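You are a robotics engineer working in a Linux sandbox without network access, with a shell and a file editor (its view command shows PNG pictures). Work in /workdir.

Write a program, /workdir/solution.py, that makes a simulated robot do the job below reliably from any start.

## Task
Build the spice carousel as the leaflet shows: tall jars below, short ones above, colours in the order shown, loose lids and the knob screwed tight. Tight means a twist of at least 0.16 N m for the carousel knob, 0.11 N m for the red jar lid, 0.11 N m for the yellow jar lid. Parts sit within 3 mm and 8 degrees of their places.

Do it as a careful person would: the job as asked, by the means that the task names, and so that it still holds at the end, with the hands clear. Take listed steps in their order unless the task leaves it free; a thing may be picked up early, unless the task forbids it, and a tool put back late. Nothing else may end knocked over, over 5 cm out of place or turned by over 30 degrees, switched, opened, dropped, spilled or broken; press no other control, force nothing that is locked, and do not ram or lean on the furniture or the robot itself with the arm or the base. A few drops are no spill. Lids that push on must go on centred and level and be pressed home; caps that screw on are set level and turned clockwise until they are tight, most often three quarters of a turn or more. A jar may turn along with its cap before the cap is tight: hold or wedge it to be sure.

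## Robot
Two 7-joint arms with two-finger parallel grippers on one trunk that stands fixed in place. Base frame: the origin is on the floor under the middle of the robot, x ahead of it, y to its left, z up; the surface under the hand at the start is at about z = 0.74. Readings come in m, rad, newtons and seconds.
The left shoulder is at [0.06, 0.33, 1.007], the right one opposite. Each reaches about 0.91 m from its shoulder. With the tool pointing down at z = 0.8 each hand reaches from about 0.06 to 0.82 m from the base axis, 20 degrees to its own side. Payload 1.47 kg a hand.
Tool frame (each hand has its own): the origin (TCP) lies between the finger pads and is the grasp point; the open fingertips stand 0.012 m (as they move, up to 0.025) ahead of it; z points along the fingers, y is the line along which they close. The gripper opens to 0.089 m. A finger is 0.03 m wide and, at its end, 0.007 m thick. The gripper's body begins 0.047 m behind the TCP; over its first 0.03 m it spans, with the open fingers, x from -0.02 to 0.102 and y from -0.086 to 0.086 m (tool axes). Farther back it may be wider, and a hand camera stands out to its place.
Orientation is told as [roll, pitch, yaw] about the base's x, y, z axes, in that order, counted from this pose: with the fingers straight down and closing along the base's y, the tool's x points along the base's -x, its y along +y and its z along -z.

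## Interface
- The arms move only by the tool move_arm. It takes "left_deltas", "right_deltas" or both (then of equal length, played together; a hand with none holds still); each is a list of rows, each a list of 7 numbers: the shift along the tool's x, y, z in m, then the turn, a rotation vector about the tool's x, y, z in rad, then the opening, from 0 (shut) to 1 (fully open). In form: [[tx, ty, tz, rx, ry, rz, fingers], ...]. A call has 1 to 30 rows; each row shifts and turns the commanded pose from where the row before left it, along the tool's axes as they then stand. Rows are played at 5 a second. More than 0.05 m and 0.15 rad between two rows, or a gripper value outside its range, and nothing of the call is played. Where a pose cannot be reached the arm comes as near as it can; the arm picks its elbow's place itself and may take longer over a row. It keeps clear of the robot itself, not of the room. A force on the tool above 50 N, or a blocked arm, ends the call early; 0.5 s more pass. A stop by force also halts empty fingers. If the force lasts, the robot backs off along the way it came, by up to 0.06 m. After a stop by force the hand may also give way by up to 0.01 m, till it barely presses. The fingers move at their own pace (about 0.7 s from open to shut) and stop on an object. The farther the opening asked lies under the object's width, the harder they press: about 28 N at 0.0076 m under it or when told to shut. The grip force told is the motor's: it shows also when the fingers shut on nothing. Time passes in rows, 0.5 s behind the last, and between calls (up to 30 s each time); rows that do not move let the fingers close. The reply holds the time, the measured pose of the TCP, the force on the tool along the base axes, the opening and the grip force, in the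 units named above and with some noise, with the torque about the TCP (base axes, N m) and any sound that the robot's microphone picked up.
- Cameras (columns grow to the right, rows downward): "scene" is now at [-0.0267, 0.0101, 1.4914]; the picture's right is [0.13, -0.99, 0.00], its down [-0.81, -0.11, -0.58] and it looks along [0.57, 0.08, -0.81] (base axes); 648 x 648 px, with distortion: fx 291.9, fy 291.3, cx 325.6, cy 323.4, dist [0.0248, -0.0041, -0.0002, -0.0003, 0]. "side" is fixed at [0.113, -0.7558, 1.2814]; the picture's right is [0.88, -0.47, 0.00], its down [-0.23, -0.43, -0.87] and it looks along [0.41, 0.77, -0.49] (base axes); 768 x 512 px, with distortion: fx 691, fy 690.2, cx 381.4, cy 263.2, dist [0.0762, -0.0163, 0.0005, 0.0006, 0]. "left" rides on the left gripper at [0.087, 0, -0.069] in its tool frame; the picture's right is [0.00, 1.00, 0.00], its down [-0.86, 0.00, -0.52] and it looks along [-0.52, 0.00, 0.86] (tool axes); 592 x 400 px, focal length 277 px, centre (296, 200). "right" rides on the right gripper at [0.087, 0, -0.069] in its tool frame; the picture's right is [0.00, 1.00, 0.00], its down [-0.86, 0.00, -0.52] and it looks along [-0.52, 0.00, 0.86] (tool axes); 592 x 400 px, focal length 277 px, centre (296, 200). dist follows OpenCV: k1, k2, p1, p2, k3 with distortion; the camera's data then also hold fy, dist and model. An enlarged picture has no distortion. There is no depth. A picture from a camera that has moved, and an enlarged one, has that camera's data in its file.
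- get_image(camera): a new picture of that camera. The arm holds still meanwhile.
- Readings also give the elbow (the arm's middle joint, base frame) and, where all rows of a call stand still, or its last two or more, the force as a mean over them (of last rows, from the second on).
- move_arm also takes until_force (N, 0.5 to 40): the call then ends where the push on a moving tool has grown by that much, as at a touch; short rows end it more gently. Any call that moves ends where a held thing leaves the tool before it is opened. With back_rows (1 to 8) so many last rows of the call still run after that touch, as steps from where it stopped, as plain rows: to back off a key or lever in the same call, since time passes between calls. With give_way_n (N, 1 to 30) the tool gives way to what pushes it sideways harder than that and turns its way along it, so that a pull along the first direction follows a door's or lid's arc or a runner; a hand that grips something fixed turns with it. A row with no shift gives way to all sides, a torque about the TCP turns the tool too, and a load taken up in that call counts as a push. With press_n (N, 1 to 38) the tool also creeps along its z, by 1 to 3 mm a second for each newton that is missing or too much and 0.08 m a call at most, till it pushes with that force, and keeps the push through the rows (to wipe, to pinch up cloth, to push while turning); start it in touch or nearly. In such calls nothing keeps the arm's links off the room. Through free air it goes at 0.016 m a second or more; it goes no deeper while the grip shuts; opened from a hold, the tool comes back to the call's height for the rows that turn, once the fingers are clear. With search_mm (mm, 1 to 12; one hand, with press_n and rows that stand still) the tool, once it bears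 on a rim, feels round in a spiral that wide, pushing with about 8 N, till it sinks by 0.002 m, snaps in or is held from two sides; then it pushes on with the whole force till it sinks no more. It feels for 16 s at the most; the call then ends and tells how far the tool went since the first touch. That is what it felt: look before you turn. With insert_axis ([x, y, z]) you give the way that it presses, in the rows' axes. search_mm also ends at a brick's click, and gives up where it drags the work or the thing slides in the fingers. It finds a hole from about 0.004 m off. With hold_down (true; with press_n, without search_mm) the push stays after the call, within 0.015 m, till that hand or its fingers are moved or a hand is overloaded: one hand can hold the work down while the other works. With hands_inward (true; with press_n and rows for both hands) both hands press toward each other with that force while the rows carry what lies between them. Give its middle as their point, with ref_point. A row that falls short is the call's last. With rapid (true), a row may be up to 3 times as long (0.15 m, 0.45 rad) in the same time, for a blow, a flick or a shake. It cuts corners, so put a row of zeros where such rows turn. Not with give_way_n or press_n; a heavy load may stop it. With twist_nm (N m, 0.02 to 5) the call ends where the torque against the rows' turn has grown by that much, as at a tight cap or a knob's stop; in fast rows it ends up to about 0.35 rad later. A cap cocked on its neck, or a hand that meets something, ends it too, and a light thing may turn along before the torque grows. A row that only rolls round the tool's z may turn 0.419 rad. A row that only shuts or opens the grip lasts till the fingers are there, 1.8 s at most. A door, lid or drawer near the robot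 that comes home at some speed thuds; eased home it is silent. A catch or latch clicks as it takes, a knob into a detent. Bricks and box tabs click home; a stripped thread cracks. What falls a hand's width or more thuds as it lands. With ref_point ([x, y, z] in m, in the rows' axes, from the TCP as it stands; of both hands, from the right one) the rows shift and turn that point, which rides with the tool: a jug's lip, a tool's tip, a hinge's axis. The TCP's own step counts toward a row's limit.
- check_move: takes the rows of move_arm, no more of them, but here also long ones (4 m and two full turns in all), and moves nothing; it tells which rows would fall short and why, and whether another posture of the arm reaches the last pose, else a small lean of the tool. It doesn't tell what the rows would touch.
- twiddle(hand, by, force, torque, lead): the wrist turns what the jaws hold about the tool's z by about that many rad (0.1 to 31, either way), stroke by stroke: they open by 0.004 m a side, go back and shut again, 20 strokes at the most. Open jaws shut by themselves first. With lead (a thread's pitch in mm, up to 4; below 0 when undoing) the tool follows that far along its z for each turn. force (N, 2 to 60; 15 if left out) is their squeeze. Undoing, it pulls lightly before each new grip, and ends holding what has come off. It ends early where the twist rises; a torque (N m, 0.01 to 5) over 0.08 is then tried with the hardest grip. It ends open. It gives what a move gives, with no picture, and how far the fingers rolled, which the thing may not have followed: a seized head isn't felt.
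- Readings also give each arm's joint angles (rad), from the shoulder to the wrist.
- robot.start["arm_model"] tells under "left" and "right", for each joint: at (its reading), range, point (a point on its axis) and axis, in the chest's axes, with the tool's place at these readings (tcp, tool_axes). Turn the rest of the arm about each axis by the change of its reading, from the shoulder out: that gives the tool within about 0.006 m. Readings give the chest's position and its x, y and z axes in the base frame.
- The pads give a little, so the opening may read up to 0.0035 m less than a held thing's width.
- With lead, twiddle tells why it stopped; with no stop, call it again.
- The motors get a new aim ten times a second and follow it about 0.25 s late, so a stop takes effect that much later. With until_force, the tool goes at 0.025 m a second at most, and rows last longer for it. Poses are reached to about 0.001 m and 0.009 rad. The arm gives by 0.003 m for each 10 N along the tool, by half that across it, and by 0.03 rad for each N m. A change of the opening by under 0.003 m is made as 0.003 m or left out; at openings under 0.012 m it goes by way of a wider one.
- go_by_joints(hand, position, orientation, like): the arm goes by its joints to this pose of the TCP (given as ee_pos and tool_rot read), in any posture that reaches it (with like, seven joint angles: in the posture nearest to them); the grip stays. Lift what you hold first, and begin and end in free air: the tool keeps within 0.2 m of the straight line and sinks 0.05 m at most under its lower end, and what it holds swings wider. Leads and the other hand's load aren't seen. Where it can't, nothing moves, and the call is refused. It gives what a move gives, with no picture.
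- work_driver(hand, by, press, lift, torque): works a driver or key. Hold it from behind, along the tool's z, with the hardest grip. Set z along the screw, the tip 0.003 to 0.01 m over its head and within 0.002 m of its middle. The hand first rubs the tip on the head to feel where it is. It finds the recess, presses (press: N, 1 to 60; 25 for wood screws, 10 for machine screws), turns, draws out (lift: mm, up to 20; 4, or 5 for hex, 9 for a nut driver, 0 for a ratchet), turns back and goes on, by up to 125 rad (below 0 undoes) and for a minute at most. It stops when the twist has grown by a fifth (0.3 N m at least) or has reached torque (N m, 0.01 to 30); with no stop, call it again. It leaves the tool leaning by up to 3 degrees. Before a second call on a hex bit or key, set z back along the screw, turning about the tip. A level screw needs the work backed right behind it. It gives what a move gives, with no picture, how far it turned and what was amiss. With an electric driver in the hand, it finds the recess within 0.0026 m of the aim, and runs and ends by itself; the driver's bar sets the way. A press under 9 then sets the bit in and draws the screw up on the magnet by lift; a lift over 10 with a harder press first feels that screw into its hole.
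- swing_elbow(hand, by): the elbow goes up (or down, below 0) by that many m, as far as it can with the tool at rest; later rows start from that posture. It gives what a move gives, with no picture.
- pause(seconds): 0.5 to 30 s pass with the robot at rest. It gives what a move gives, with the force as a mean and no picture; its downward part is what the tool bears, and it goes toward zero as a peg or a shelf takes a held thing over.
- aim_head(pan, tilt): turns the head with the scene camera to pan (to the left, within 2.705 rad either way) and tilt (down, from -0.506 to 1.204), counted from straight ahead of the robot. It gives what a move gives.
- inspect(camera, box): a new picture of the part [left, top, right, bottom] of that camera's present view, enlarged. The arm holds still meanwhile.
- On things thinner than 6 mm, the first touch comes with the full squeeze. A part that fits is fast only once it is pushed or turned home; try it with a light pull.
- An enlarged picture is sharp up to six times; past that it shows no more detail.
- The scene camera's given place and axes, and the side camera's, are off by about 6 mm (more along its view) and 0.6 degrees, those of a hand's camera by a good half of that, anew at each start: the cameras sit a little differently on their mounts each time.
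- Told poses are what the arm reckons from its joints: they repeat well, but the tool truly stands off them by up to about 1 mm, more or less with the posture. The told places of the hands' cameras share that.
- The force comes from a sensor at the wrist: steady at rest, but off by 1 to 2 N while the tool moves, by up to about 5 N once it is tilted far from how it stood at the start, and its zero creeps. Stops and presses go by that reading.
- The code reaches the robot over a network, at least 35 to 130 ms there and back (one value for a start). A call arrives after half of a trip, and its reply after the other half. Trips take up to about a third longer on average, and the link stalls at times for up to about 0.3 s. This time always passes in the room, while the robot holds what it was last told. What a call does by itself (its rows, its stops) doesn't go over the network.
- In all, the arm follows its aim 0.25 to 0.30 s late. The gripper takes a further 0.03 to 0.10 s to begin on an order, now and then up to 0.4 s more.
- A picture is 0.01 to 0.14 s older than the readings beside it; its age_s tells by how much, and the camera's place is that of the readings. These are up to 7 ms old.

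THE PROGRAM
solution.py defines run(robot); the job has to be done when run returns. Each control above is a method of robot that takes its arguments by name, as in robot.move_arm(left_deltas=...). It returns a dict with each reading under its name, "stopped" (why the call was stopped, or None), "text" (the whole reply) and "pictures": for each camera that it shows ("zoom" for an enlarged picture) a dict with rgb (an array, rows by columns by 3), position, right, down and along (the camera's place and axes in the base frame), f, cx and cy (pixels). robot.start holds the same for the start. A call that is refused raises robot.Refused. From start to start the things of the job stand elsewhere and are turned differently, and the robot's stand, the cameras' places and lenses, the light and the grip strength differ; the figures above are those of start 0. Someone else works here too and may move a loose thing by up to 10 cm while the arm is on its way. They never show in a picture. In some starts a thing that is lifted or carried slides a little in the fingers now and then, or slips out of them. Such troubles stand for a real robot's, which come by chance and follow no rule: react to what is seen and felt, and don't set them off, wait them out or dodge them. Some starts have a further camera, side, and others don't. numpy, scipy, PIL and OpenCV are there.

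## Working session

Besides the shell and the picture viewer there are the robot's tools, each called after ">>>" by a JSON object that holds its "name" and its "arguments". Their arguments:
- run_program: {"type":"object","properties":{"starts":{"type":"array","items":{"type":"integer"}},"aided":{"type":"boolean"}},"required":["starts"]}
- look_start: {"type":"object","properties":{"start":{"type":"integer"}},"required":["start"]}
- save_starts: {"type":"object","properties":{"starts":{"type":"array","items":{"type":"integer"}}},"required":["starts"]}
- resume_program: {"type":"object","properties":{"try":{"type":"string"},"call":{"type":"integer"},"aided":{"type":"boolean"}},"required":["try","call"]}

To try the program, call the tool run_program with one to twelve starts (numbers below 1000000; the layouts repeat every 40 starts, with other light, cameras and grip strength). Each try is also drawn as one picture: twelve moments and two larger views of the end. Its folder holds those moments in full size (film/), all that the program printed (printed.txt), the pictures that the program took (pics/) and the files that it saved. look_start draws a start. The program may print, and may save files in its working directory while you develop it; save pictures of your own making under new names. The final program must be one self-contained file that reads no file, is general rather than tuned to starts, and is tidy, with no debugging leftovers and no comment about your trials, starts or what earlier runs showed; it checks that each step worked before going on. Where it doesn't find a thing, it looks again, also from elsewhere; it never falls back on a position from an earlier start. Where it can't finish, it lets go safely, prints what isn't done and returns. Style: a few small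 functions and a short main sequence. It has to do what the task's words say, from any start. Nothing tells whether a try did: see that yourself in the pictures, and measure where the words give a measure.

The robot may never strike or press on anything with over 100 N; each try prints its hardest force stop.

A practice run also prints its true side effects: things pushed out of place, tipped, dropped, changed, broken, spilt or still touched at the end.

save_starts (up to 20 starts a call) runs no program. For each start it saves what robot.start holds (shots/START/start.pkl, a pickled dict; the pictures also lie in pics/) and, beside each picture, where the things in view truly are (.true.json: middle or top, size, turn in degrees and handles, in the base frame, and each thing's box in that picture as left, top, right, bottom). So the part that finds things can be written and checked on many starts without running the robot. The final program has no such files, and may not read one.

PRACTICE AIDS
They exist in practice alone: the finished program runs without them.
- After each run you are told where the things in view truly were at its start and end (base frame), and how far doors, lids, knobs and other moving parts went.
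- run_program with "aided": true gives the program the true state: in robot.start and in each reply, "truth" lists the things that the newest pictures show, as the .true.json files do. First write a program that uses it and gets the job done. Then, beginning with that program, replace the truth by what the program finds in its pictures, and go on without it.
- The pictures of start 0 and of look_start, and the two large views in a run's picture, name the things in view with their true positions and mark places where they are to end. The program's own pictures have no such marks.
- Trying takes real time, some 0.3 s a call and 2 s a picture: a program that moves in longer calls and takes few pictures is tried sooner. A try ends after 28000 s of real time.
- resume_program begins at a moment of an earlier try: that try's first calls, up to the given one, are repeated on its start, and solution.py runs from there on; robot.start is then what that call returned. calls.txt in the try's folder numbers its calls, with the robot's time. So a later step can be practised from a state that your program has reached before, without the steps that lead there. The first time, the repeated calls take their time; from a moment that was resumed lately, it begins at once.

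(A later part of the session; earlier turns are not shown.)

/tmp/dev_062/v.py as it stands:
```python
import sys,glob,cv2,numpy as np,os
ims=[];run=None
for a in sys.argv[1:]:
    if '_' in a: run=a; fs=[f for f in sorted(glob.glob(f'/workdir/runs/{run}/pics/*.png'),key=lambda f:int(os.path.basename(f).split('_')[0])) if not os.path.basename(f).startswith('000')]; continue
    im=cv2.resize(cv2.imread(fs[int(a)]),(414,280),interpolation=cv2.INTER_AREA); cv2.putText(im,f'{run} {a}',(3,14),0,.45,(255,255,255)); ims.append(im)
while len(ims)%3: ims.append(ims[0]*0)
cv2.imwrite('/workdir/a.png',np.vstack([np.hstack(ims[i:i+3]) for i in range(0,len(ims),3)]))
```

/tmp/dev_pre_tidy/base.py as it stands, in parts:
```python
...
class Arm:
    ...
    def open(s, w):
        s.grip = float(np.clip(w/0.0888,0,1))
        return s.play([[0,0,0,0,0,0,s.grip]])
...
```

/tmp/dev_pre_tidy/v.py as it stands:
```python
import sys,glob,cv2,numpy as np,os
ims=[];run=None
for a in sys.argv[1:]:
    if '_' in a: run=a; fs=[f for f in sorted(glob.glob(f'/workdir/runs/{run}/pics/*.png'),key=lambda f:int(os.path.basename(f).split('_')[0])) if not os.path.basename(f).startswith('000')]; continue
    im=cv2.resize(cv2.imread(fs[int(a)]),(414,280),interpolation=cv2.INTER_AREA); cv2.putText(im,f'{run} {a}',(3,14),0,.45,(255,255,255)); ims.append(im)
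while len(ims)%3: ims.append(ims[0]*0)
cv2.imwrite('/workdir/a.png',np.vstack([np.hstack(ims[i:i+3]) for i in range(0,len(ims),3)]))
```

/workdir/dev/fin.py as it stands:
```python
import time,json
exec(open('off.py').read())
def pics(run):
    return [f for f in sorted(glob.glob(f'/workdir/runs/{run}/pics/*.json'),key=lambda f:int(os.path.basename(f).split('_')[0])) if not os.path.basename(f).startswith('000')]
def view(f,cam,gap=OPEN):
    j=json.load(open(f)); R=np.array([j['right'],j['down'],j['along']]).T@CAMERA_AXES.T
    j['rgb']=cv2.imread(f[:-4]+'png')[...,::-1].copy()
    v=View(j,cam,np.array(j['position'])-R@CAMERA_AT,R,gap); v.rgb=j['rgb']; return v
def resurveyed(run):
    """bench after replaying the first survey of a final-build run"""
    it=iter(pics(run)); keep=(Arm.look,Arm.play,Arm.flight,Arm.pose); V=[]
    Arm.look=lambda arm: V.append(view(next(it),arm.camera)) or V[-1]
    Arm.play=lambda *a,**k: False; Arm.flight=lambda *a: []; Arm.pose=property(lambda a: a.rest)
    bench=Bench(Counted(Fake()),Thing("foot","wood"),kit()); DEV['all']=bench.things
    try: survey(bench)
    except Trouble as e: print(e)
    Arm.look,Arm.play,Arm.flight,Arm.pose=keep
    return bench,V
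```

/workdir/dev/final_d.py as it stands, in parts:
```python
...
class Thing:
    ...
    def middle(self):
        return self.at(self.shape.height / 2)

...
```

```bash
cd /workdir/dev; cat p4.py
```

```text
# ---------------------------------------------------------------- the job

ROD_TOP = 0.171
HEIGHTS = {"ring": 0.018, "lower tray": 0.026, "sleeve": 0.056, "upper tray": 0.126, "knob": 0.156}  # on the foot
THREADS = {"lid": (0.003, 0.003), "knob": (0.00125, 0.0075)}       # pitch, and depth from set on to seated
LEAST_TURN = {"lid": 6.15, "knob": 33.0}                           # what comes tight sooner isn't seated
TIGHT = 0.2
TRIES = 6


def sits_at(thing, place):
    return np.linalg.norm(thing.p - place) < 0.005 and thing.tilt < 0.15


def install(bench, thing, seat, fall=0.0):
    """Brings a part to its seat in the carousel, lets go, and checks that it sits there."""
    def place():
        return seat.ghost(thing).p - fall * UP, seat.base.R if thing.is_jar else thing.R

    if not sits_at(thing, place()[0]):
        release(bench, arm := bring(bench, thing, seat))
        views = [arm.look()]
        if thing.is_jar:
            check_carousel(bench, views)
        thing.place(*place())
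        if thing.is_jar and not shows_jar(bench, thing, views, 0.72):
            raise Trouble(f"the {thing} isn't in its pocket")
        if abs(refit(bench, thing, views)) > 0.005 or not sits_at(thing, place()[0]):
            raise Trouble(f"the {thing} doesn't sit in its place")
    thing.place(*place())
    bench.loose.remove(thing)
    bench.built.append(thing)


def thread_on(bench, part, height):
    """Puts a part on the rod. The ring slides down the last bit, since the rod leaves the hand no room there."""
    fall = 0.019 * (part.kind == "ring")
    seat = Seat(bench.foot, (height + fall) * UP, ROD_TOP - height - fall, holds=1 if part.kind == "ring" else 2)
    install(bench, part, seat, fall)


def make_room(bench):
    """Moves away the low parts that the carousel would hem in as it grows."""
    bulk = np.vstack([Shape.circle(bench.foot.p, 0.082, z)[0][::2] for z in np.arange(0.03, 0.19, 0.012)])
    for thing in [t for t in bench.loose if not t.kind.endswith(("tray", "tall")) and bench.tried[t] < 2]:
        near = bench.obstacles(fixed=[thing], points=[bulk])
        if not any(stances(arm, hold, thing, hold.width + 0.016, near) for hold in HOLDS[thing.kind] for arm in bench.arms):
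            bench.tried[thing] += 1
            set_aside(bench, thing)


def pocket(tray, jar):
    return Seat(tray, POCKET_CIRCLE * level(COLOURS.index(jar.colour) * np.pi / 3) + 0.005 * UP, slack=0.0025)


def ways_round(bench, tray, angle):
    """Ways to swing a jar, and with it the tray, by this angle."""
    near, around, found = bench.obstacles(), bench.obstacles(without=[tray, *tray.riders]), []
    for jar, arm in product(tray.riders, bench.arms):
        for hold in HOLDS[jar.kind][:4]:
            key = arm, hold, jar, round(3 * bearing(jar.p - tray.p))
            for start in stances(arm, hold, jar, hold.width + 0.009, near):
                poses = [swung(start.pose, tray.p, angle * t) for t in (1, 0.5)]
                cost, blockers = around.judge(arm, poses, hold.width)
                cost += start.cost + arm.strain(raised(poses[0], 0.05)) + 0.2 * arm.is_parked + 2 * bench.tried[key]
                found += [(cost, key, start.pose)] * int(cost < np.inf and not blockers + start.blockers)
    return sorted(found, key=lambda way: way[0])


def turn_tray(bench, tray, angle, within):
    """Turns a tray on the rod by swinging one of its jars round."""
    goal = bearing(tray.R[:, 0]) + angle
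    for _ in range(9):
        rest = wrap(goal - bearing(tray.R[:, 0]))
        if abs(rest) < within:
            return
        steps = [rest / np.ceil(abs(rest) / most) for most in (1.35, 0.6)]
        step, options = next(((s, options) for s in steps if (options := ways_round(bench, tray, s))), (0, []))
        if not options:
            break
        _, bench.plan, pose = options[0]
        arm, hold, jar, _ = bench.plan
        log("turn", round(step, 3), "by", jar, arm.name, HOLDS[jar.kind].index(hold))  #D
        check_carousel(bench, [hover(bench, arm, pose)], jar)
        path = [swung(pose, tray.p, step * t) for t in (0, 0.5, 1)]
        insist(arm.reaches([*path, raised(path[2], 0.05)]))
        straddle(arm, jar, hold.like(jar, pose), hold.width + 0.008)
        arm.grip(hold.width)
        arm.play(arc(arm.pose, tray.p, step + 0.015 * np.sign(step)))
        tray.place(tray.p, rot(step * UP) @ tray.R)
        release(bench, arm)
        check_carousel(bench, [arm.look()])
    raise Trouble("the tray doesn't turn as it should")


def turn_to_face(tray, point, thing):
    """The turn that brings a point of the tray round towards a thing, as far as it stays in easy reach."""
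    front = bearing([0.06, 0.2 * np.sign(thing.p[1]), 0] - tray.p)
    return wrap(front + np.clip(wrap(bearing(thing.p - tray.p) - front), -0.4, 0.4) - bearing(point - tray.p))


def add_jar(bench, tray, jars):
    """Stands the handiest of the jars in its pocket. The tray is turned so that no jar is carried over another."""
    def seated(jar):
        return sits_at(jar, pocket(tray, jar).ghost(jar).p)

    def turn(jar):
        return turn_to_face(tray, pocket(tray, jar).ghost(jar).p, jar)

    def cost(jar):
        easiest = min([way.cost for way in ways(bench, jar, pocket(tray, jar))], default=np.inf)
        return -1 if seated(jar) else easiest + 2 * (abs(turn(jar)) > 0.75)

    for stray in [t for t in bench.loose if t.is_jar and not t.is_down and not seated(t)]:
        set_aside(bench, stray)
    waiting = [jar for jar in jars if jar in bench.loose]
    if not tray.riders and not any(map(seated, waiting)):     # any pocket will do for the first
        sixths = round(turn(min(waiting, key=lambda jar: jar.tilt)) / (np.pi / 3))
        tray.place(tray.p, tray.R @ rot(sixths * np.pi / 3 * UP))
    costs = {jar: cost(jar) for jar in waiting}
    jar = min(waiting, key=costs.get)
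    log("costs", *(f"{j.colour} {c:.2f}" for j, c in costs.items()))  #D
    if costs[jar] > 1.5 and tray.riders:
        jar = min(waiting, key=lambda jar: abs(turn(jar)))
        turn_tray(bench, tray, turn(jar), 0.4)
    install(bench, jar, pocket(tray, jar))
    tray.riders.append(jar)
    bench.placed.add(jar)


def put_back(bench):
    while bench.lost:
        add_jar(bench, bench.top, bench.lost)


def check_jars(bench):
    """Looks whether all jars still stand in the top tray, and puts back those that don't."""
    count_jars(bench)
    if bench.lost:
        resurvey(bench)
        put_back(bench)


def set_lid(bench, tray, jar, lid):
    """Sets a lid level on its jar."""
    seat = Seat(jar, (jar.shape.height - 0.009) * UP, holds=4)
    if lid.is_down:
        turn_tray(bench, tray, turn_to_face(tray, jar.p, lid), 0.4)
    release(bench, arm := bring(bench, lid, seat))
    lid.place(seat.ghost(lid).p, jar.R)
    view, others = arm.look(), [t for t in bench.built if t is not jar]
    shares = [fit([t.moved(t.p, t.R)], [view], BUILT_IN, others)[0] for t in (lid, jar)]
    log("   lid on?", np.round(np.array(shares) / bench.typical, 2))  #D
    if shares[0] < max(0.45 * bench.typical, shares[1]):
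        raise Trouble(f"the lid doesn't sit on the {jar}")
    jar.kind = jar.kind.split()[-1]
    bench.loose.remove(lid)


def stroke_start(arm, thing, start, width):
    """Takes the open fingers round a lid or knob to where a stroke starts, as deep as it has gone by now."""
    pitch, depth = THREADS[thing.kind]
    arm.opening, pose = width + 0.005, raised(start, -np.clip(thing.turned / (2 * np.pi) * pitch, 0, depth))
    arm.play([arm.pose] + arc(arm.pose, thing.p, wrap(heading_of(pose[1]) - heading_of(arm.pose[1])), step=0.14))
    arm.settle_at(pose, 0.0007)
    arm.opening = 0.0


def stroke(arm, thing, angle, step, width, **options):
    """Turns a lid or knob clockwise by an angle and lets go. Returns whether the twist stopped it, and that twist."""
    heading, lead = heading_of(arm.pose[1]), THREADS[thing.kind][0] / (2 * np.pi)
    stopped = arm.play([arm.pose] + arc(arm.pose, thing.p, -angle, -angle * lead, step), expect_stop=True, **options)
    arm.check_grip(width)
    thing.turned += wrap(heading - heading_of(arm.pose[1]))
    twist = arm.twist(thing.p)
    arm.fingers(width + 0.005)
    log("   stroke", round(thing.turned, 2), round(angle, 2), stopped, round(twist - arm.twist(thing.p), 3), arm["ft_force"], round(arm.pose[0][2], 4)) if stopped or abs(angle) < 0.26 or abs(twist - arm.twist(thing.p)) > 0.06 else 0  #D
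    return stopped, twist - arm.twist(thing.p)


def screw(arm, thing, start, sweep, width):
    """Turns a lid or knob till it is tight: in whole strokes while it runs freely, then in short and slow ones."""
    pitch, depth = THREADS[thing.kind]
    lead, firm, snug = pitch / (2 * np.pi), 0, False
    while firm < 2:
        if thing.turned * lead > depth + 0.004:
            thing.turned = 0.0
            raise Trouble(f"the {thing} doesn't come tight")
        stroke_start(arm, thing, start, width)
        angle, step, limit = (0.25, 0.03, 0.26) if snug else (sweep, 0.11, 0.14)
        stopped, twist = stroke(arm, thing, angle, step, width, twist_nm=limit)
        firm = (firm + (stopped or twist > TIGHT)) * snug
        snug = stopped or twist > 0.08
    log("tight after", round(thing.turned, 2))  #D
    if thing.turned < LEAST_TURN[thing.kind]:
        while thing.turned > -1:
            stroke_start(arm, thing, swung(start, thing.p, -sweep), width)
            stroke(arm, thing, -sweep, 0.08, width)
        thing.turned = 0.0
        raise Trouble(f"the {thing} stuck before it was seated")


def gather_crew(bench, tray, jar, lid):
    """Chooses how the two hands will work on a jar's lid, clears their room and turns the jar to them."""
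    for _ in range(5):
        obstacles = bench.obstacles(without=[tray, *tray.riders])
        if not (options := crews(bench.arms, tray, jar, lid_on(jar, lid), obstacles, bench.tried)):
            break
        crew = options[0]
        log("crew", round(crew.cost, 2), crew.turner.name, "turn", round(crew.turn, 2), "hold", HOLDS["lid"].index(crew.hold), "sweep", round(crew.sweep, 2), *crew.blockers)  #D
        if not crew.blockers:
            turn_tray(bench, tray, crew.turn, 0.06)
            return crew
        set_aside(bench, crew.blockers[0], None, [hand_skin(backed_off(crew.steady, d), OPEN) for d in (0, 0.05, 0.1)])
    raise Trouble(f"no way for two hands to work on the {jar}")


def lid_on(jar, lid):
    """The lid, placed level as it is set on the jar."""
    lid.place(jar.at(jar.shape.height - 0.0095), np.eye(3))
    return lid


def steady(bench, crew, jar):
    """Takes hold of a jar from the side, as it stands in its pocket."""
    jar.place(jar.middle - jar.shape.height / 2 * UP, np.eye(3))
    grip = min(STEADYING[jar.kind], key=lambda g: np.linalg.norm(g.R[:, 2] - crew.steady[1][2]))
    arm, pose = crew.holder, grip.like(jar, crew.steady)
    arm.opening = 0.06
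    bench.approach(arm, backed_off(pose, 0.11))
    insist(arm.reaches([pose]))
    arm.settle_at(backed_off(pose, 0.05), 0.001)
    seen, across = jar.moved(jar.p, jar.R), pose[1][:, 1]
    share = fit([seen], [arm.look()], BUILT_IN, [t for t in bench.things if t is not jar])[0]
    log("   steady sees", round(share / bench.typical, 2), (seen.p - jar.p) * 1000, seen.R[:2, 2])  #D
    if share < 0.45 * bench.typical:
        raise Trouble(f"the {jar} isn't where it should be")
    pose = shifted(pose, (seen.middle - jar.middle) @ across * across)
    arm.opening = 0.053
    arm.settle_at(backed_off(pose, 0.03), 0.0007)
    if arm.touch(pose):
        raise Trouble(f"the hand met something on its way to the {jar}")
    arm.settle_at(pose, 0.0007)
    if jar.kind == "short":                                   # only on the pocket's rim do the fingers clear the lid
        arm.fingers(0.046)
        if not arm.play(line(pose, raised(pose, -0.022), split=22), expect_stop=True, until_force=4):
            raise Trouble(f"the hand doesn't find the rim round the {jar}")
        arm.go(raised(arm.pose, 0.0012))                      # lets the tray come level again
        log("   rim", bool(arm.readings["stopped"]), round((arm.pose[0][2] - pose[0][2]) * 1000, 1), arm["ft_force"], arm.gap)  #D
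    arm.grip(0.042)
    log("   steadied", arm.gap, arm["ft_force"], arm.pose[0])  #D


def screw_lid(bench, tray, jar, lid):
    """Screws a jar's lid tight, while the other hand holds the jar."""
    crew = gather_crew(bench, tray, jar, lid)
    turner, holder, bench.plan = crew.turner, crew.holder, crew.key
    bench.park(turner)
    try:
        steady(bench, crew, jar)
        turner.opening = OPEN
        bench.approach(turner, bench.clear_above(turner, raised(crew.start, 0.04)))
        check_carousel(bench, [turner.look()], jar)
        start = crew.hold.like(lid_on(jar, lid), crew.start)
        insist(turner.reaches([start, swung(start, lid.p, -crew.sweep)]))
        straddle(turner, lid, start, 0.048)
        screw(turner, lid, start, crew.sweep, 0.043)
    finally:
        if not turner.is_parked:
            release(bench, turner)
            bench.park(turner)
        if np.linalg.norm(holder.pose[0] - jar.middle) < 0.08:
            holder.fingers(0.05)
            holder.go(backed_off(holder.pose, 0.11))
    check_carousel(bench, [holder.look()], jar)
    bench.park(holder)


def align(bench, lower, upper):
    """Turns the upper tray till each colour stands over its own."""
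    for _ in range(5):
        bench.plan = arm = min(bench.arms, key=lambda arm: arm.is_parked + 2 * bench.tried[arm])
        view = face_carousel(bench, arm, 1.3, 0.16, 0.2)
        for tray in (lower, upper):
            refit(bench, tray, [view])
        offset = wrap(bearing(lower.R[:, 0]) - bearing(upper.R[:, 0]))
        log("offset", round(offset, 3))  #D
        if abs(offset) < 0.025:
            return
        turn_tray(bench, upper, offset, 0.02)
    raise Trouble("the trays don't stay in line")


def set_knob(bench, knob):
    """Sets the knob on the rod and starts its thread."""
    arm = bring(bench, knob, Seat(bench.foot, (HEIGHTS["knob"] + 0.0075) * UP, 0.0075, holds=3))
    arm.play(arc(arm.pose, bench.foot.p, -0.3))
    release(bench, arm)
    bench.loose.remove(knob)
    bench.built.append(knob)


def screw_knob(bench, knob):
    """Screws the knob tight, in strokes as long as the arm allows."""
    obstacles, options = bench.obstacles(without=[knob]), []
    for key in product(bench.arms, HOLDS["knob"][:3]):
        arm, hold = key
        poses = [hold.tool(knob, spin) for spin in SPINS]
        costs = [obstacles.judge(arm, [raised(pose, h) for h in (0, -0.008)], 0.04)[0] + arm.strain(raised(pose, 0.04))
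                 for pose in poses]
        cost, k, sweep = best_stroke(np.array(costs) / 8, (3, 6, 9, 11)[:max(4 - int(bench.tried[key]), 1)])
        options.append((cost + 0.02 * (arm.is_parked + bench.tried[key]), key, poses[k], sweep))
    cost, bench.plan, start, sweep = min(options, key=lambda option: option[0])
    if cost == np.inf:
        raise Trouble("no way to turn the knob")
    arm, hold = bench.plan
    log("knob", arm.name, HOLDS["knob"].index(hold), sweep)  #D
    check_carousel(bench, [hover(bench, arm, start, 0.04)])
    knob.place(knob.p, np.eye(3))
    start = hold.like(knob, start)
    insist(arm.reaches([swung(start, knob.p, -sweep * t) for t in (0, 0.3, 0.6, 1, 0.6, 0.3, 0)]))
    straddle(arm, knob, start, hold.width + 0.01)
    screw(arm, knob, start, sweep, hold.width)
    release(bench, arm)


def let_go(bench):
    """Puts back what a hand still holds, and takes both hands out of the way."""
    for arm in sorted(bench.arms, key=lambda arm: arm.load is not None):
        if arm.load and arm.gap > arm.hold.width - 0.005:
            arm.go(bench.clear_above(arm, arm.pose))
            bench.travel(arm, raised(arm.origin, 0.03))
            arm.touch(arm.origin)
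        if arm.load or not arm.is_parked:
            release(bench, arm)
        bench.park(arm)


def withdraw(bench):
    """Leaves the work with the hands clear."""
    for _ in range(TRIES):
        with suppress(Trouble, Replan):
            return let_go(bench)


def attempt(bench, step, *parts):
    """Does a step. If something goes wrong, it clears the hands, looks over the table and starts afresh."""
    troubles, upset = 0, False
    for _ in range(6 * TRIES):
        try:
            if upset or any(arm.load for arm in bench.arms):
                let_go(bench)
            if upset:
                resurvey(bench)
            upset, bench.plan = False, None
            put_back(bench)
            step(bench, *parts)
            return True
        except Replan:
            log("Replan")  #D
            bench.tried[bench.plan] += 1
        except Trouble as trouble:
            print(f"Trouble: {trouble}")
            bench.tried[bench.plan] += 0.4
            troubles, upset, bench.plan = troubles + 1, True, None
            if troubles == TRIES:
                break
    return False


def kit():
    """The loose parts that the leaflet lists."""
    return ([Thing(kind, "wood") for kind in ("knob", "tray", "tray")] + [Thing("ring", "white"), Thing("sleeve", "white")]
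            + [Thing("lid", colour) for colour in ("yellow", "red", "red")]
            + [Thing("open tall" if colour in ("red", "yellow") else "tall", colour) for colour in COLOURS]
            + [Thing("open short" if colour == "red" else "short", colour) for colour in COLOURS])


def leaflet_steps(bench):
    """The steps in the leaflet's order: each a name, a function and its parts."""
    def parts(name):
        return sorted((t for t in bench.loose if name in str(t)), key=lambda t: -t.p[1])

    def lid_steps(name, tray, lid):
        jar, = parts(name)
        return [(f"{jar.colour} lid of the {name.split()[-1]} jar", step, tray, jar, lid) for step in (set_lid, screw_lid)]

    lower_tray, upper_tray = parts("tray")
    return [("glide ring", thread_on, *parts("ring"), HEIGHTS["ring"]),
            ("lower tray", make_room),
            ("lower tray", thread_on, lower_tray, HEIGHTS["lower tray"]),
            *[("tall jars", add_jar, lower_tray, parts("tall"))] * 6,
            *lid_steps("yellow open tall", lower_tray, *parts("yellow lid")),
            *lid_steps("red open tall", lower_tray, parts("red lid")[0]),
            ("tall jars", check_jars),
            ("sleeve", thread_on, *parts("sleeve"), HEIGHTS["sleeve"]),
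            ("upper tray", thread_on, upper_tray, HEIGHTS["upper tray"]),
            *[("short jars", add_jar, upper_tray, parts("short"))] * 6,
            *lid_steps("red open short", upper_tray, parts("red lid")[1]),
            ("short jars", check_jars),
            ("colours over each other", align, lower_tray, upper_tray),
            ("knob", set_knob, *parts("knob")),
            ("knob", screw_knob, *parts("knob")),
            ("last check of the colours", align, lower_tray, upper_tray)]


def run(robot):
    bench = Bench(robot, Thing("foot", "wood"), kit())
    try:
        survey(bench)
    except Trouble as trouble:
        return print(f"Not done: nothing is built, since {trouble}")
    steps = leaflet_steps(bench)
    while steps and attempt(bench, *steps[0][1:]):
        steps.pop(0)
    withdraw(bench)
    if steps:
        print("Not done:", ", ".join(dict.fromkeys(name for name, *_ in steps)))
```

```bash
cd /workdir/dev; head -3 /workdir/runs/072_start203/calls.txt | cut -c1-250; grep -n "left the tool" /workdir/runs/072_start203/calls.txt | cut -c1-200; tail -60 /workdir/runs/072_start203/calls.txt | cut -c1-130
```

```text
1 0.1 s get_image
2 0.2 s get_image
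3 2.9 s move_arm
1173 1928.3 s go_by_joints
1174 1928.4 s check_move
1175 1938.1 s go_by_joints
1176 1939.6 s go_by_joints
1177 1939.7 s check_move
1178 1942.9 s move_arm
1179 1943.7 s move_arm
1180 1944.8 s move_arm
1181 1945.7 s move_arm
1182 1945.7 s get_image
1183 1947.8 s move_arm
1184 1949.4 s go_by_joints
1185 1949.5 s check_move
1186 1952.1 s move_arm
1187 1953.0 s move_arm
1188 1954.5 s move_arm
1189 1955.3 s move_arm
1190 1955.4 s get_image
1191 1957.5 s move_arm
1192 1960.7 s go_by_joints
1193 1960.9 s check_move
1194 1969.9 s go_by_joints
1195 1970.0 s check_move
1196 1979.0 s go_by_joints
1197 1979.1 s check_move
1198 1989.4 s go_by_joints
1199 1992.3 s go_by_joints
1200 1992.4 s check_move
1201 2004.1 s go_by_joints
1202 2006.4 s go_by_joints
1203 2006.5 s check_move
1204 2009.8 s move_arm
1205 2010.6 s move_arm
1206 2011.7 s move_arm
1207 2012.8 s move_arm
1208 2012.8 s get_image
1209 2014.9 s move_arm
1210 2016.5 s go_by_joints
1211 2016.5 s check_move
1212 2026.1 s go_by_joints
1213 2029.0 s go_by_joints
1214 2029.1 s check_move
1215 2039.7 s go_by_joints
1216 2041.2 s go_by_joints
1217 2041.3 s check_move
1218 2050.4 s go_by_joints
1219 2050.5 s check_move
1220 2059.6 s go_by_joints
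1221 2059.8 s check_move
1222 2069.7 s go_by_joints
1223 2069.8 s check_move
1224 2079.6 s go_by_joints
1225 2079.7 s check_move
1226 2090.9 s go_by_joints
1227 2093.8 s go_by_joints
1228 2093.9 s check_move
1229 2094.7 s move_arm
1230 2096.8 s move_arm
1231 2097.7 s move_arm
1232 2100.7 s go_by_joints
```

```bash
cd /workdir/dev; python3 - <<'E'
import re
L=[l.split() for l in open('/workdir/runs/072_start203/calls.txt')]
ab={'get_image':'I','move_arm':'m','check_move':'c','go_by_joints':'J'}
s='';n=0
for l in L:
    k=ab.get(l[3],'?')
    if k=='I': n+=1; k=f'[{n-1}]'
    if int(l[0])%100==0: s+=f'\n{l[0]}: '
    s+=k
print(s[-1700:])
E
cat p2.py | sed -n 1,260p
```

```text
5]cmmmmmcmmmmmJm[36]m[37]m[38]m[39]m[40]m[41]m[42]m[43]m[44]m[45]m[46]m[47]JJcm[48]cmmmmmmmcmm[49]mmmmmm[50]mJcm[51]cmmmmmmmcm
200: mmmmJm[52]m[53]m[54]m[55]m[56]m[57]m[58]m[59]m[60]m[61]m[62]m[63]JJcm[64]mJJcm[65]mJJcm[66]cmmmmmmmcmm[67]mmmmmmmm[68]mJcm[69]cmmmmmmmmmm[70]mJcm[71]cmmmmmmmmmm
300: [72]mJcm[73]mJcm[74]mJcm[75]cmmmmmmmcmm[76]mmmmmmmm[77]mJcm[78]cmmmmmm[79]mJcm[80]cmmmmmmmcm[81]mmmmmmmm[82]mJcm[83]cmmmmmmmmm[84]mJcm[85]cmmm
400: mmmmcmm[86]mmmmmmmm[87]mJcm[88]cmmmmmmmmm[89]mJcm[90]mJcm[91]mJcm[92]cmmmmmmmcmm[93]mmmmmmmm[94]mJcm[95]cmmmmmmmcm[96]mmmmmmmm[97]mJcm[98]c
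500: mmmmmmmmm[99]mJcm[100]cmmmmmmmmm[101]mJcm[102]mJm[103]m[104]m[105]m[106]m[107]m[108]m[109]m[110]m[111]m[112]m[113]m[114]JJcm[115]mJJcm[116]mJcm[117]mJcm[118]mJcm[119]cmmmmcm[120]mmmmmm[121]mJ
600: cm[122]cmmmmmmmm[123]mJJcmcm[124]mmmmmJcmm[125]cmmmmmmmmmmmmmmmmmmmmmmmmmmmmmmmmmmmmmmJmm[126]mJJcmm[127]cmmmmmmmmmm[128]mJcm[129]cm
700: mmmmm[130]mJcm[131]cmmmmmmmcm[132]mmmmmmmm[133]mJcm[134]cmmmmmmmmm[135]mJJcmcm[136]mmmJcmm[137]cmmmmmmmmmmmmmmmmmmmmmmmmmmmmmmmmmmmm
800: mmmmmmmJmm[138]mJJcm[139]mJJcm[140]mJJcm[141]mJcm[142]cmmmmcmm[143]mmmmmmmm[144]mJcm[145]mJcm[146]cmmmmmmcm[147]mmmmmmmm[148]mJJcm[149]cmmmmcmm[150]mmmm
900: mmmm[151]mJcm[152]cmmmmmmmmm[153]mJcm[154]mJcm[155]mJcm[156]cmmmmmmmcmmm[157]mmmmmmmm[158]mJcm[159]mJcm[160]mJcm[161]cmmmmmmcmm[162]mmmmmmmm[163]mJcm[164]cm
1000: mmmmmmcmm[165]mmmmmmmm[166]mJcm[167]cmmmmmmmmm[168]mJcm[169]cmmmmmmmmcmm[170]mmmmmmmm[171]mJcm[172]cmmmmmmmmmm[173]mJcmmmm[174]mJcJcmm[175]mJcmm
1100: mm[176]mJcJcJcJJcJcJcJcJJcmmmm[177]mJcJJcJcJJcJJcJcJcJJcmmmm[178]mJcJcJcJJcJJcJcJcJJcJcJJcmmmm[179]mJcmmmm[180]mJcJcJcJJ
1200: cJJcmmmm[181]mJcJJcJJcJcJcJcJcJJcmmmJ
# ---------------------------------------------------------------- the arms

OPEN = 0.0888
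TOOL_AT_ZERO = np.diag([-1.0, 1.0, -1.0])


class Trouble(Exception):
    """A step didn't go as planned."""


class Replan(Exception):
    """Nothing is amiss, but the step has to be planned anew."""


def attitude(heading, tilt):
    """The camera stands towards heading; the fingers lean that way by tilt (camera up), or away (camera low)."""
    return rot(heading * UP) @ rot([0, -tilt, 0]) @ np.diag([1.0, -1.0, -1.0])


def heading_of(R):
    return bearing(-R[:, 1]) - np.pi / 2


def shifted(pose, by):
    return pose[0] + by, pose[1]


def raised(pose, height):
    return shifted(pose, height * UP)


def at_least(pose, height):
    return raised(pose, max(height - pose[0][2], 0))


def backed_off(pose, distance):
    return shifted(pose, -distance * pose[1][:, 2])


def swung(pose, centre, angle):
    """The pose turned about the vertical through centre."""
    return centre + rot(angle * UP) @ (pose[0] - centre), rot(angle * UP) @ pose[1]


def arc(pose, centre, angle, rise=0.0, step=0.08):
    return [raised(swung(pose, centre, angle * t), rise * t) for t in np.linspace(0, 1, int(abs(angle) / step) + 2)[1:]]


def line(start, end, turn=None, split=1):
    """Poses from start to end, split to a row. The heading changes by turn, or else the short way round."""
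    (p0, R0), (p1, R1) = start, end
    turn = wrap(heading_of(R1) - heading_of(R0)) if turn is None else turn
    rest = Rotation.from_matrix(R0.T @ rot(-turn * UP) @ R1).as_rotvec()
    count = int(max(np.linalg.norm(p1 - p0) / 0.035, (abs(turn) + np.linalg.norm(rest)) / 0.14) + 1) * split
    return [(p0 + t * (p1 - p0), rot(t * turn * UP) @ R0 @ rot(t * rest)) for t in np.linspace(0, 1, count + 1)[1:]]


def through(stops):
    return [pose for a, b in zip(stops, stops[1:]) for pose in line(a, b)]


class Arm:
    """One arm with its gripper and camera. Poses are pairs (TCP, tool axes)."""

    def __init__(self, robot, readings, name):
        self.robot, self.readings, self.name = robot, readings, name
        self.side = 1 if name == "left" else -1
        self.shoulder = np.array([0.06, 0.33 * self.side, 1.007])
        self.rest = np.array([0.36, 0.54 * self.side, 1.07]), attitude(0.3 * self.side, 0.4)
        self.camera, self.opening = Camera(), OPEN
        self.load = self.hold = self.origin = None

    def __getitem__(self, reading):
        return np.array(self.readings[f"{self.name}_{reading}"])

    @property
    def pose(self):
        return self["ee_pos"], Rotation.from_euler("xyz", self["tool_rot"]).as_matrix() @ TOOL_AT_ZERO

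    @property
    def gap(self):
        return float(self["opening"])

    @property
    def is_parked(self):
        return np.linalg.norm(self.pose[0] - self.rest[0]) < 0.02

    def twist(self, centre):
        """The torque on the hand about the vertical through centre. Its zero changes with the hand's pose."""
        return (self["torque"] + np.cross(self.pose[0] - centre, self["ft_force"]))[2]

    def roll(self, pose):
        """The heading of a pose against the direction from the shoulder: about the angle of the last joint."""
        return wrap(heading_of(pose[1]) - bearing(pose[0] - self.shoulder))

    def wrist(self, pose):
        """About the middle of the wrist, which stands off the tool's axis towards a point under the shoulder."""
        on_axis = pose[0] - 0.2467 * pose[1][:, 2]
        towards = self.shoulder - 0.3 * (1 + pose[1][2, 2]) * UP - on_axis
        return on_axis + 0.076 * unit(towards - (towards @ pose[1][:, 2]) * pose[1][:, 2])

    def elbow(self, wrist):
        """Where the elbow is when it stands as high as it goes."""
        way, reach = unit(wrist - self.shoulder), min(np.linalg.norm(wrist - self.shoulder), 0.648)
        along = (reach ** 2 + 0.2977 ** 2 - 0.3512 ** 2) / (2 * reach)
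        return self.shoulder + along * way + np.sqrt(0.2977 ** 2 - along ** 2) * unit(UP - way[2] * way)

    def posture(self, pose):
        """Roughly the joint angles for a pose, with the elbow high and the forearm untwisted."""
        elbow = self.elbow(wrist := self.wrist(pose))
        azimuth = bearing(wrist - self.shoulder)
        links = elbow - self.shoulder, wrist - elbow, pose[1][:, 2]
        upper, fore, tool = (np.arctan2(link @ level(azimuth), link[2]) for link in links)
        upper, fore = upper - 0.177, fore + 0.223
        angles = -self.side * azimuth, upper, 0, fore - upper, 0, tool % (2 * np.pi) - fore, self.side * self.roll(pose)
        return [float(angle) for angle in angles]

    def bones(self, pose):
        """Points along the forearm and the wrist."""
        joints = [self.elbow(wrist := self.wrist(pose)), wrist, backed_off(pose, 0.2467)[0], backed_off(pose, 0.13)[0]]
        return np.vstack([np.linspace(a, b, n) for a, b, n in zip(joints, joints[1:], (12, 4, 5))])

    @property
    def skin(self):
        """Points on the hand and the forearm as they stand."""
        rings = self.bones(self.pose)[:, None] + 0.05 * np.vstack([np.eye(3), -np.eye(3)])
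        return np.vstack([hand_skin(self.pose, self.gap), *rings])

    def slack(self, pose):
        """How much farther the arm could stretch at this pose."""
        return 0.649 - np.linalg.norm(self.wrist(pose) - self.shoulder)

    def strain(self, pose):
        """The cost of a pose for the arm alone."""
        slack, roll = self.slack(pose), abs(self.roll(pose))
        return 20 * max(0.04 - slack, 0) + 0.4 * (roll / np.pi) ** 2 if slack > 0.006 and roll < 3.0 else np.inf

    def flight(self, start, end):
        """As line, but turning the way that keeps the last joint within its range."""
        roll = self.roll(start)
        if np.allclose(start[0], self.pose[0], atol=0.15) and abs(roll) > 2.4:
            joint = self["joint angles"][6] * self.side
            roll = joint + wrap(roll - joint)
        sweep = bearing(end[0] - self.shoulder) - bearing(start[0] - self.shoulder)
        return line(start, end, self.roll(end) - roll + sweep)

    def rows(self, poses):
        return [[*map(float, R.T @ (q - p)), *map(float, Rotation.from_matrix(R.T @ Q).as_rotvec()), self.opening / OPEN]
                for (p, R), (q, Q) in zip([self.pose, *poses], poses)]

    def reaches(self, stops):
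        """Asks the robot whether the arm, as it stands, can go through these poses."""
        poses = through([self.pose, *stops])
        rows = self.rows([poses[k] for k in np.unique(np.linspace(0, len(poses) - 1, 30).astype(int))])
        try:
            text = self.robot.check_move(**{f"{self.name}_deltas": rows})["text"]
        except self.robot.Refused:
            log("   check refused")  #D
            return False
        if "every row is in reach" not in text: log("   check:", text[text.find("(row"):][:130])  #D
        return "every row is in reach" in text

    def swing_to(self, pose):
        """Goes to a pose by the joints, which undoes the twists that rows leave in the arm. Tells whether it could."""
        angles = Rotation.from_matrix(pose[1] @ TOOL_AT_ZERO).as_euler("xyz")
        try:
            self.readings.update(self.robot.go_by_joints(
                hand=self.name, position=pose[0].tolist(), orientation=angles.tolist(), like=self.posture(pose)))
            note(self, self.readings, pose)  #D
        except self.robot.Refused:
            log("   swing refused", self.name, pose[0], round(heading_of(pose[1]), 2), pose[1][2])  #D
            return False
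        return True

    def play(self, poses, expect_stop=False, **options):
        """Follows the poses and comes to rest. Tells whether the move was stopped."""
        rows = self.rows(poses) + [[0.0] * 6 + [self.opening / OPEN]]
        for i in range(0, len(rows), 30):
            try:
                reply = self.robot.move_arm(**{f"{self.name}_deltas": rows[i:i + 30]}, **options)
            except self.robot.Refused as refusal:
                raise Trouble(f"the {self.name} arm refused a move: {refusal}") from refusal
            self.readings.update(reply)
            note(self, reply)  #D
            if reply["stopped"] and not expect_stop:
                raise Trouble(f"the {self.name} arm was stopped: {reply['stopped']}")
            if reply["stopped"]:
                return True
        return False

    def go(self, pose, **options):
        return self.play(line(self.pose, pose), **options)

    def settle_at(self, pose, within=0.0004):
        """Goes to a pose near by, and again while it stands off it."""
        for _ in range(3):
            if np.linalg.norm(self.pose[0] - pose[0]) < within and np.allclose(self.pose[1], pose[1], atol=15 * within):
                return
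            self.go(pose)
        if np.linalg.norm(self.pose[0] - pose[0]) > 0.003:
            raise Trouble(f"the {self.name} arm falls short")

    def touch(self, pose, force=7):
        """Goes slowly towards a pose. Tells whether it met something."""
        return self.go(pose, expect_stop=True, until_force=force)

    def feel_for_hole(self):
        """Rubs what the hand holds round on what it bears on, till it sinks. Tells whether it did."""
        height = self.pose[0][2]
        self.play([self.pose], expect_stop=True, press_n=8, search_mm=5, insert_axis=(-self.pose[1][2]).tolist())
        log("   felt", (height - self.pose[0][2]) * 1000, self.readings["text"][-300:])  #D
        return self.pose[0][2] < height - 0.004

    def fingers(self, opening):
        self.opening = min(opening, OPEN)
        self.play([])

    def grip(self, width):
        self.fingers(0.0)
        self.check_grip(width)

    def check_grip(self, width):
        if not -0.005 < self.gap - width < 0.0025:
            raise Trouble(f"the {self.name} hand closed to {self.gap:.4f} m, not on something {width:.4f} m wide")

    def look(self):
        picture = self.robot.get_image(camera=self.name)["pictures"][self.name]
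        keep(self, view := View(picture, self.camera, *self.pose, self.gap), picture); return view  #D
        return View(picture, self.camera, *self.pose, self.gap)


# ---------------------------------------------------------------- planning

class Hold:
    """A way to have a thing in the hand: its pose (p, R) in the tool frame, and its width between the pads."""

    def __init__(self, p, R, width):
        self.p, self.R, self.width = p, R, width

    def tool(self, thing, spin):
        """The tool's pose for a thing that stands so, the hand being turned round the thing's axis by spin."""
        R = thing.R @ rot(spin * UP) @ self.R.T
        return thing.p - R @ self.p, R

    def spin(self, thing, pose):
        return bearing((thing.R.T @ pose[1] @ self.R)[:, 0])

    def like(self, thing, pose):
        """The tool's pose for the thing that is most like the one given."""
        return self.tool(thing, self.spin(thing, pose))

    def carried(self, thing, pose):
        return thing.moved(pose[0] + pose[1] @ self.p, pose[1] @ self.R)


def pinch(height, tilt, width, depth, x=0.0):
    """The pads meet the thing's axis at that height, depth behind the fingertips and x off their middle."""
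    R = attitude(0, tilt).T
    return Hold(np.array([x, 0, tip_reach(width) - depth]) - height * R[:, 2], R, width)
```

```bash
cd /workdir/dev; python3 v.py 072_start203 169 170 171 172 173 174 175 176 177 178 179 180; ls /workdir/runs/072_start203; cat mk193.py; cat res.sh; cat off.py
```

```text
calls.txt
film
film.png
pics
printed.txt
solution.py
import time,json
exec(open('off.py').read())
def log(*a): pass
D='/workdir/runs/070_start193/pics/'
fs=[f for f in sorted(glob.glob(D+'*.json'),key=lambda f:int(os.path.basename(f).split('_')[0])) if not os.path.basename(f).startswith('000')]
def view(f,arm):
    j=json.load(open(f)); R=np.array([j['right'],j['down'],j['along']]).T@CAMERA_AXES.T
    j['rgb']=cv2.imread(f[:-4]+'png')[...,::-1].copy()
    return View(j,arm.camera,np.array(j['position'])-R@CAMERA_AT,R,OPEN)
it=iter(fs)
Arm.look=lambda arm: view(next(it),arm)
Arm.play=lambda *a,**k: False
Arm.flight=lambda *a: []
Arm.pose=property(lambda a: a.rest)
bench,first,steps=begin(Fake(),None)
for t in bench.things: print(t,t.middle,round(t.tilt,2))
def build(t,p,R=np.eye(3)): t.place(np.array(p),R); bench.loose.remove(t); bench.built.append(t)
F=bench.foot.p; low,top=sorted(find('tray'),key=lambda t:-t.p[1])
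build(find('ring')[0],F+0.018*UP); build(low,F+0.026*UP,rot(np.radians(150)*UP))
def put(tray,j): q=pocket(tray,j).ghost(j); build(j,q.p,q.R); tray.riders.append(j)
for j in find('tall'): put(low,j); j.kind='tall'
bench.loose.remove(find('yellow lid')[0]); bench.loose.remove(sorted(find('red lid'),key=lambda t:-t.p[1])[0])
build(find('sleeve')[0],F+0.056*UP); build(top,F+0.126*UP,rot((bearing(np.array([0.687,0.025])-F[:2])-2*np.pi/3)*UP))
for j in find('short'):
    if j.colour not in('red','yellow'): put(top,j)
k,=find('knob'); print('knob',k.middle)
DEV['calls']=928
pickle.dump(dict(dump(bench),step=20,first=first),open('/workdir/runs/070_start193/state20.pkl','wb'))
chili,=find('open short'); chili.place(*pickle.load(open('chili.pkl','rb')))
here=bench.obstacles(fixed=[chili])
print([(round(s.cost,2),i,arm.name,[str(b) for b in s.blockers]) for i,hold in enumerate(HOLDS[chili.kind]) for arm in bench.arms for s in stances(arm,hold,chili,min(hold.width+0.013,OPEN),here)[:1]])
#!/bin/bash
# res.sh RUNFOLDER STEP [STOP] : build a solution that resumes at this step
cd /workdir/dev
python3 - $1 $2 ${3:-99} <<'P' > resume_tail.py
import sys,pickle,base64,zlib,glob
f=glob.glob(f'/workdir/runs/{sys.argv[1]}/state{sys.argv[2]}.pkl')[0]; S=pickle.load(open(f,'rb'))
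print(f"RESUME = pickle.loads(zlib.decompress(base64.b64decode({base64.b64encode(zlib.compress(pickle.dumps(S)))!r})))\nSTOP_AT = {sys.argv[3]}")
print(f, 'call',S['calls'],file=sys.stderr)
P
./mk.sh dev resume_tail.py
import sys,glob,pickle,os
src=''.join(open('/workdir/dev/'+f).read()+'\n\n' for f in ('p1.py','p2.py','p3.py','p4.py','tail.py'))
exec(compile(src,'sol','exec'))
class Fake:
    start={}
    class Refused(Exception): pass
    def check_move(self,**k): return {'text':'every row is in reach'}
def load(run,step):
    global RUN
    RUN=glob.glob(f'/workdir/runs/{run}')[0]
    bench,first,steps=begin(Fake(),pickle.load(open(f'{RUN}/state{step}.pkl','rb'))); globals()['bench']=bench
    bench.park=lambda arm: None
    return bench,steps
def find(name): return [t for t in bench.things if name in str(t)]
def why(arm,pose,gap,without=()):
    q=[(str(t),round(float(room(pose,gap,t.skin).min()),2)) for t in bench.things if t not in without]+[('leaf',room(pose,gap,bench.leaflet).min()),('clutter',room(pose,gap,bench.clutter).min())]
    h=(pose[0][2]+box_corners(hand_boxes(gap))@pose[1][2]).min(1).reshape(2,-1).min(0)-MAT
    print(arm.name,'head',round(heading_of(pose[1]),2),'slack',round(arm.slack(pose),3),'roll',round(arm.roll(pose),2),'low',round(h[:2].min()*1000,1),round(h[2:].min()*1000,1),[x for x in q if x[1]<2])
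def view_of(i):
    call,name,p,R,gap,pic,mount,mat=pickle.load(open(RUN+'/pics.pkl','rb'))[i]
    fs=[f for f in sorted(glob.glob(RUN+'/pics/*.png'),key=lambda f:int(os.path.basename(f).split('_')[0])) if not os.path.basename(f).startswith('000')]
    fs=fs[-len(pickle.load(open(RUN+'/pics.pkl','rb'))):]
    pic=dict(pic,rgb=cv2.imread(fs[i])[...,::-1].copy()); c=Camera(); c.mount,c.mat=mount,mat
    v=View(pic,c,p,R,gap); v.rgb=pic['rgb']; v.file=fs[i]; return v
def draw(v,things,sc=2,mask=True):
    im=v.rgb[...,::-1].copy()
    if mask: im[cv2.morphologyEx(v.clear,cv2.MORPH_GRADIENT,np.ones((2,2)))>0]=(255,0,255)
    im=cv2.resize(im,None,fx=sc,fy=sc,interpolation=cv2.INTER_CUBIC)
    for t in things:
        P,_=t.outline(v.p,things); P=P[v.shows(P)]
        for u in (v.project(P)+0.5)*sc: cv2.circle(im,(int(u[0]),int(u[1])),0,(0,255,0),2)
    return im
```

View /workdir/a.png

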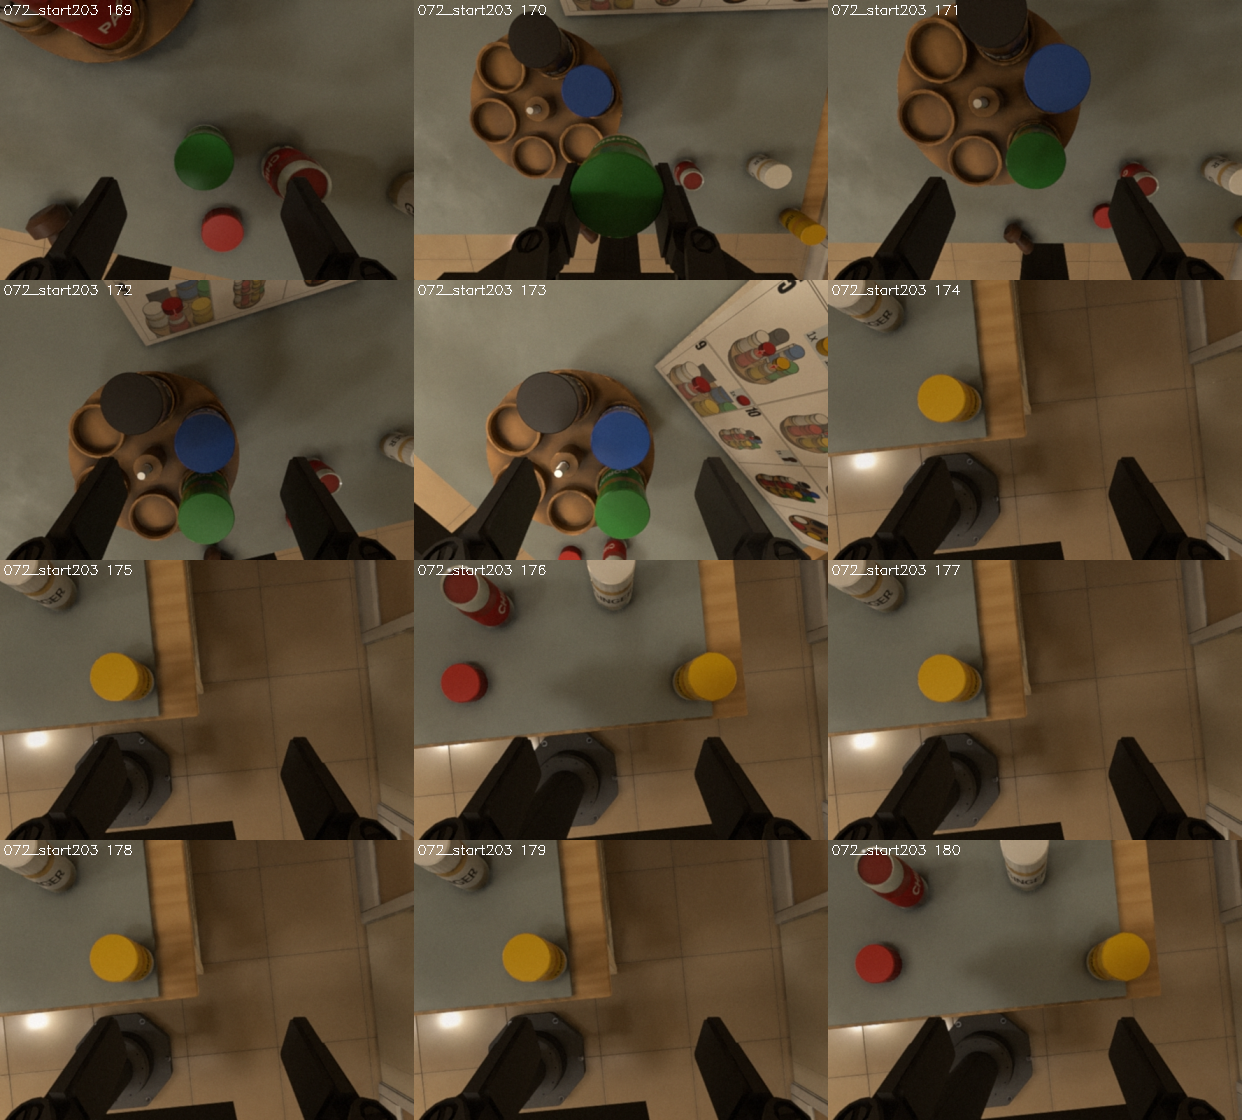

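```bash
cd /workdir/dev; cat > d9.py <<'E'
exec(open('fin.py').read())
def log(*a): pass
for run in sys.argv[1:]:
    bench,V=resurveyed(run)
    print(run,len(V),round(bench.typical,2),[(str(t),t.middle.round(3).tolist(),round(t.tilt,2)) for t in bench.things if t.p is not None and t.tilt>0.01])
E
time python3 d9.py 072_start203 072_start197; cat d7.py; cat d3.py
```

```text
072_start203 14 0.78 [('wood knob', [0.358, 0.048, 0.761], np.float64(1.45)), ('white tall jar', [0.431, 0.541, 0.778], np.float64(1.07)), ('yellow short jar', [0.377, -0.364, 0.775], np.float64(3.1)), ('blue short jar', [0.489, -0.403, 0.771], np.float64(3.03))]
072_start197 14 0.72 []
exec(open('fin.py').read())
_locate=locate
def locate(guess,views,others,good):
    s,f=_locate(guess,views,others,good)
    if np.linalg.norm(guess.middle[:2]-[0.556,-0.316])<0.04 or (guess.kind=='short' and colour_of(f,views,others)=='green'): print(len(views),guess.kind,guess.middle,round(guess.tilt,2),'->',round(s/good*0.9,2),f.middle,round(f.tilt,2),colour_of(f,views,others),[str(t) for t in others if overlap(f,t)],flush=True)
    return s,f
bench,V=resurveyed('072_start198')
for t in bench.things: print(t,t.p is not None and (t.middle,round(t.tilt,2),round(t.share/bench.typical,2)))
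import time
exec(open('off.py').read())
def log(*a): pass
CASES={'173':('068_start173',16,'black short',114,125,None),'174':('068_start174',0,'ring',19,30,None),'176':('068_start176',17,'black short',102,115,None),
'179':('068_start179',6,'yellow open',91,104,-1.292),'182':('068_start182',8,'green tall',53,66,None),'181':('068_start181',14,'sleeve',121,134,None),'147':('064_start147',21,'black short',162,175,-0.724)}
for c in sys.argv[1:]:
    run,step,name,a,b,yaw=CASES[c]
    while not os.path.exists(f'/workdir/runs/{run}/state{step}.pkl'): step-=1
    bench,steps=load(run,99); thing,=find(name)
    views=[view_of(i) for i in range(a,b+1)]
    if thing in bench.built: bench.built.remove(thing); bench.top.riders.remove(thing); bench.loose.append(thing)
    missing=[thing]
    for ground in bench.grounds:
        t=time.time(); known=[t for t in bench.things if t not in missing]
        missing=search(missing,views,known,bench.typical,bench.rules_out,ground)
        print(c,round(ground,3),'missing' if missing else ('found',thing.middle,round(thing.tilt,2),round(thing.share/bench.typical,2)),round(time.time()-t,1))
        if not missing:
            s=[(round(min([x.cost for x in stances(arm,h,thing,h.width+0.013,bench.obstacles(fixed=[thing]))],default=99),2),i,arm.name) for i,h in enumerate(HOLDS[thing.kind]) for arm in bench.arms]
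            print('   ',sorted(s)[:3]); break
real	1m15.433s
user	1m15.791s
sys	0m0.816s
```

>>> {"name": "save_starts", "arguments": {"starts": [203,197]}}

```text
shots/203: start.pkl, pics/000_scene.true.json, pics/000_right.true.json, pics/000_left.true.json, pics/000_side.true.json
shots/197: start.pkl, pics/000_scene.true.json, pics/000_right.true.json, pics/000_left.true.json, pics/000_side.true.json
```

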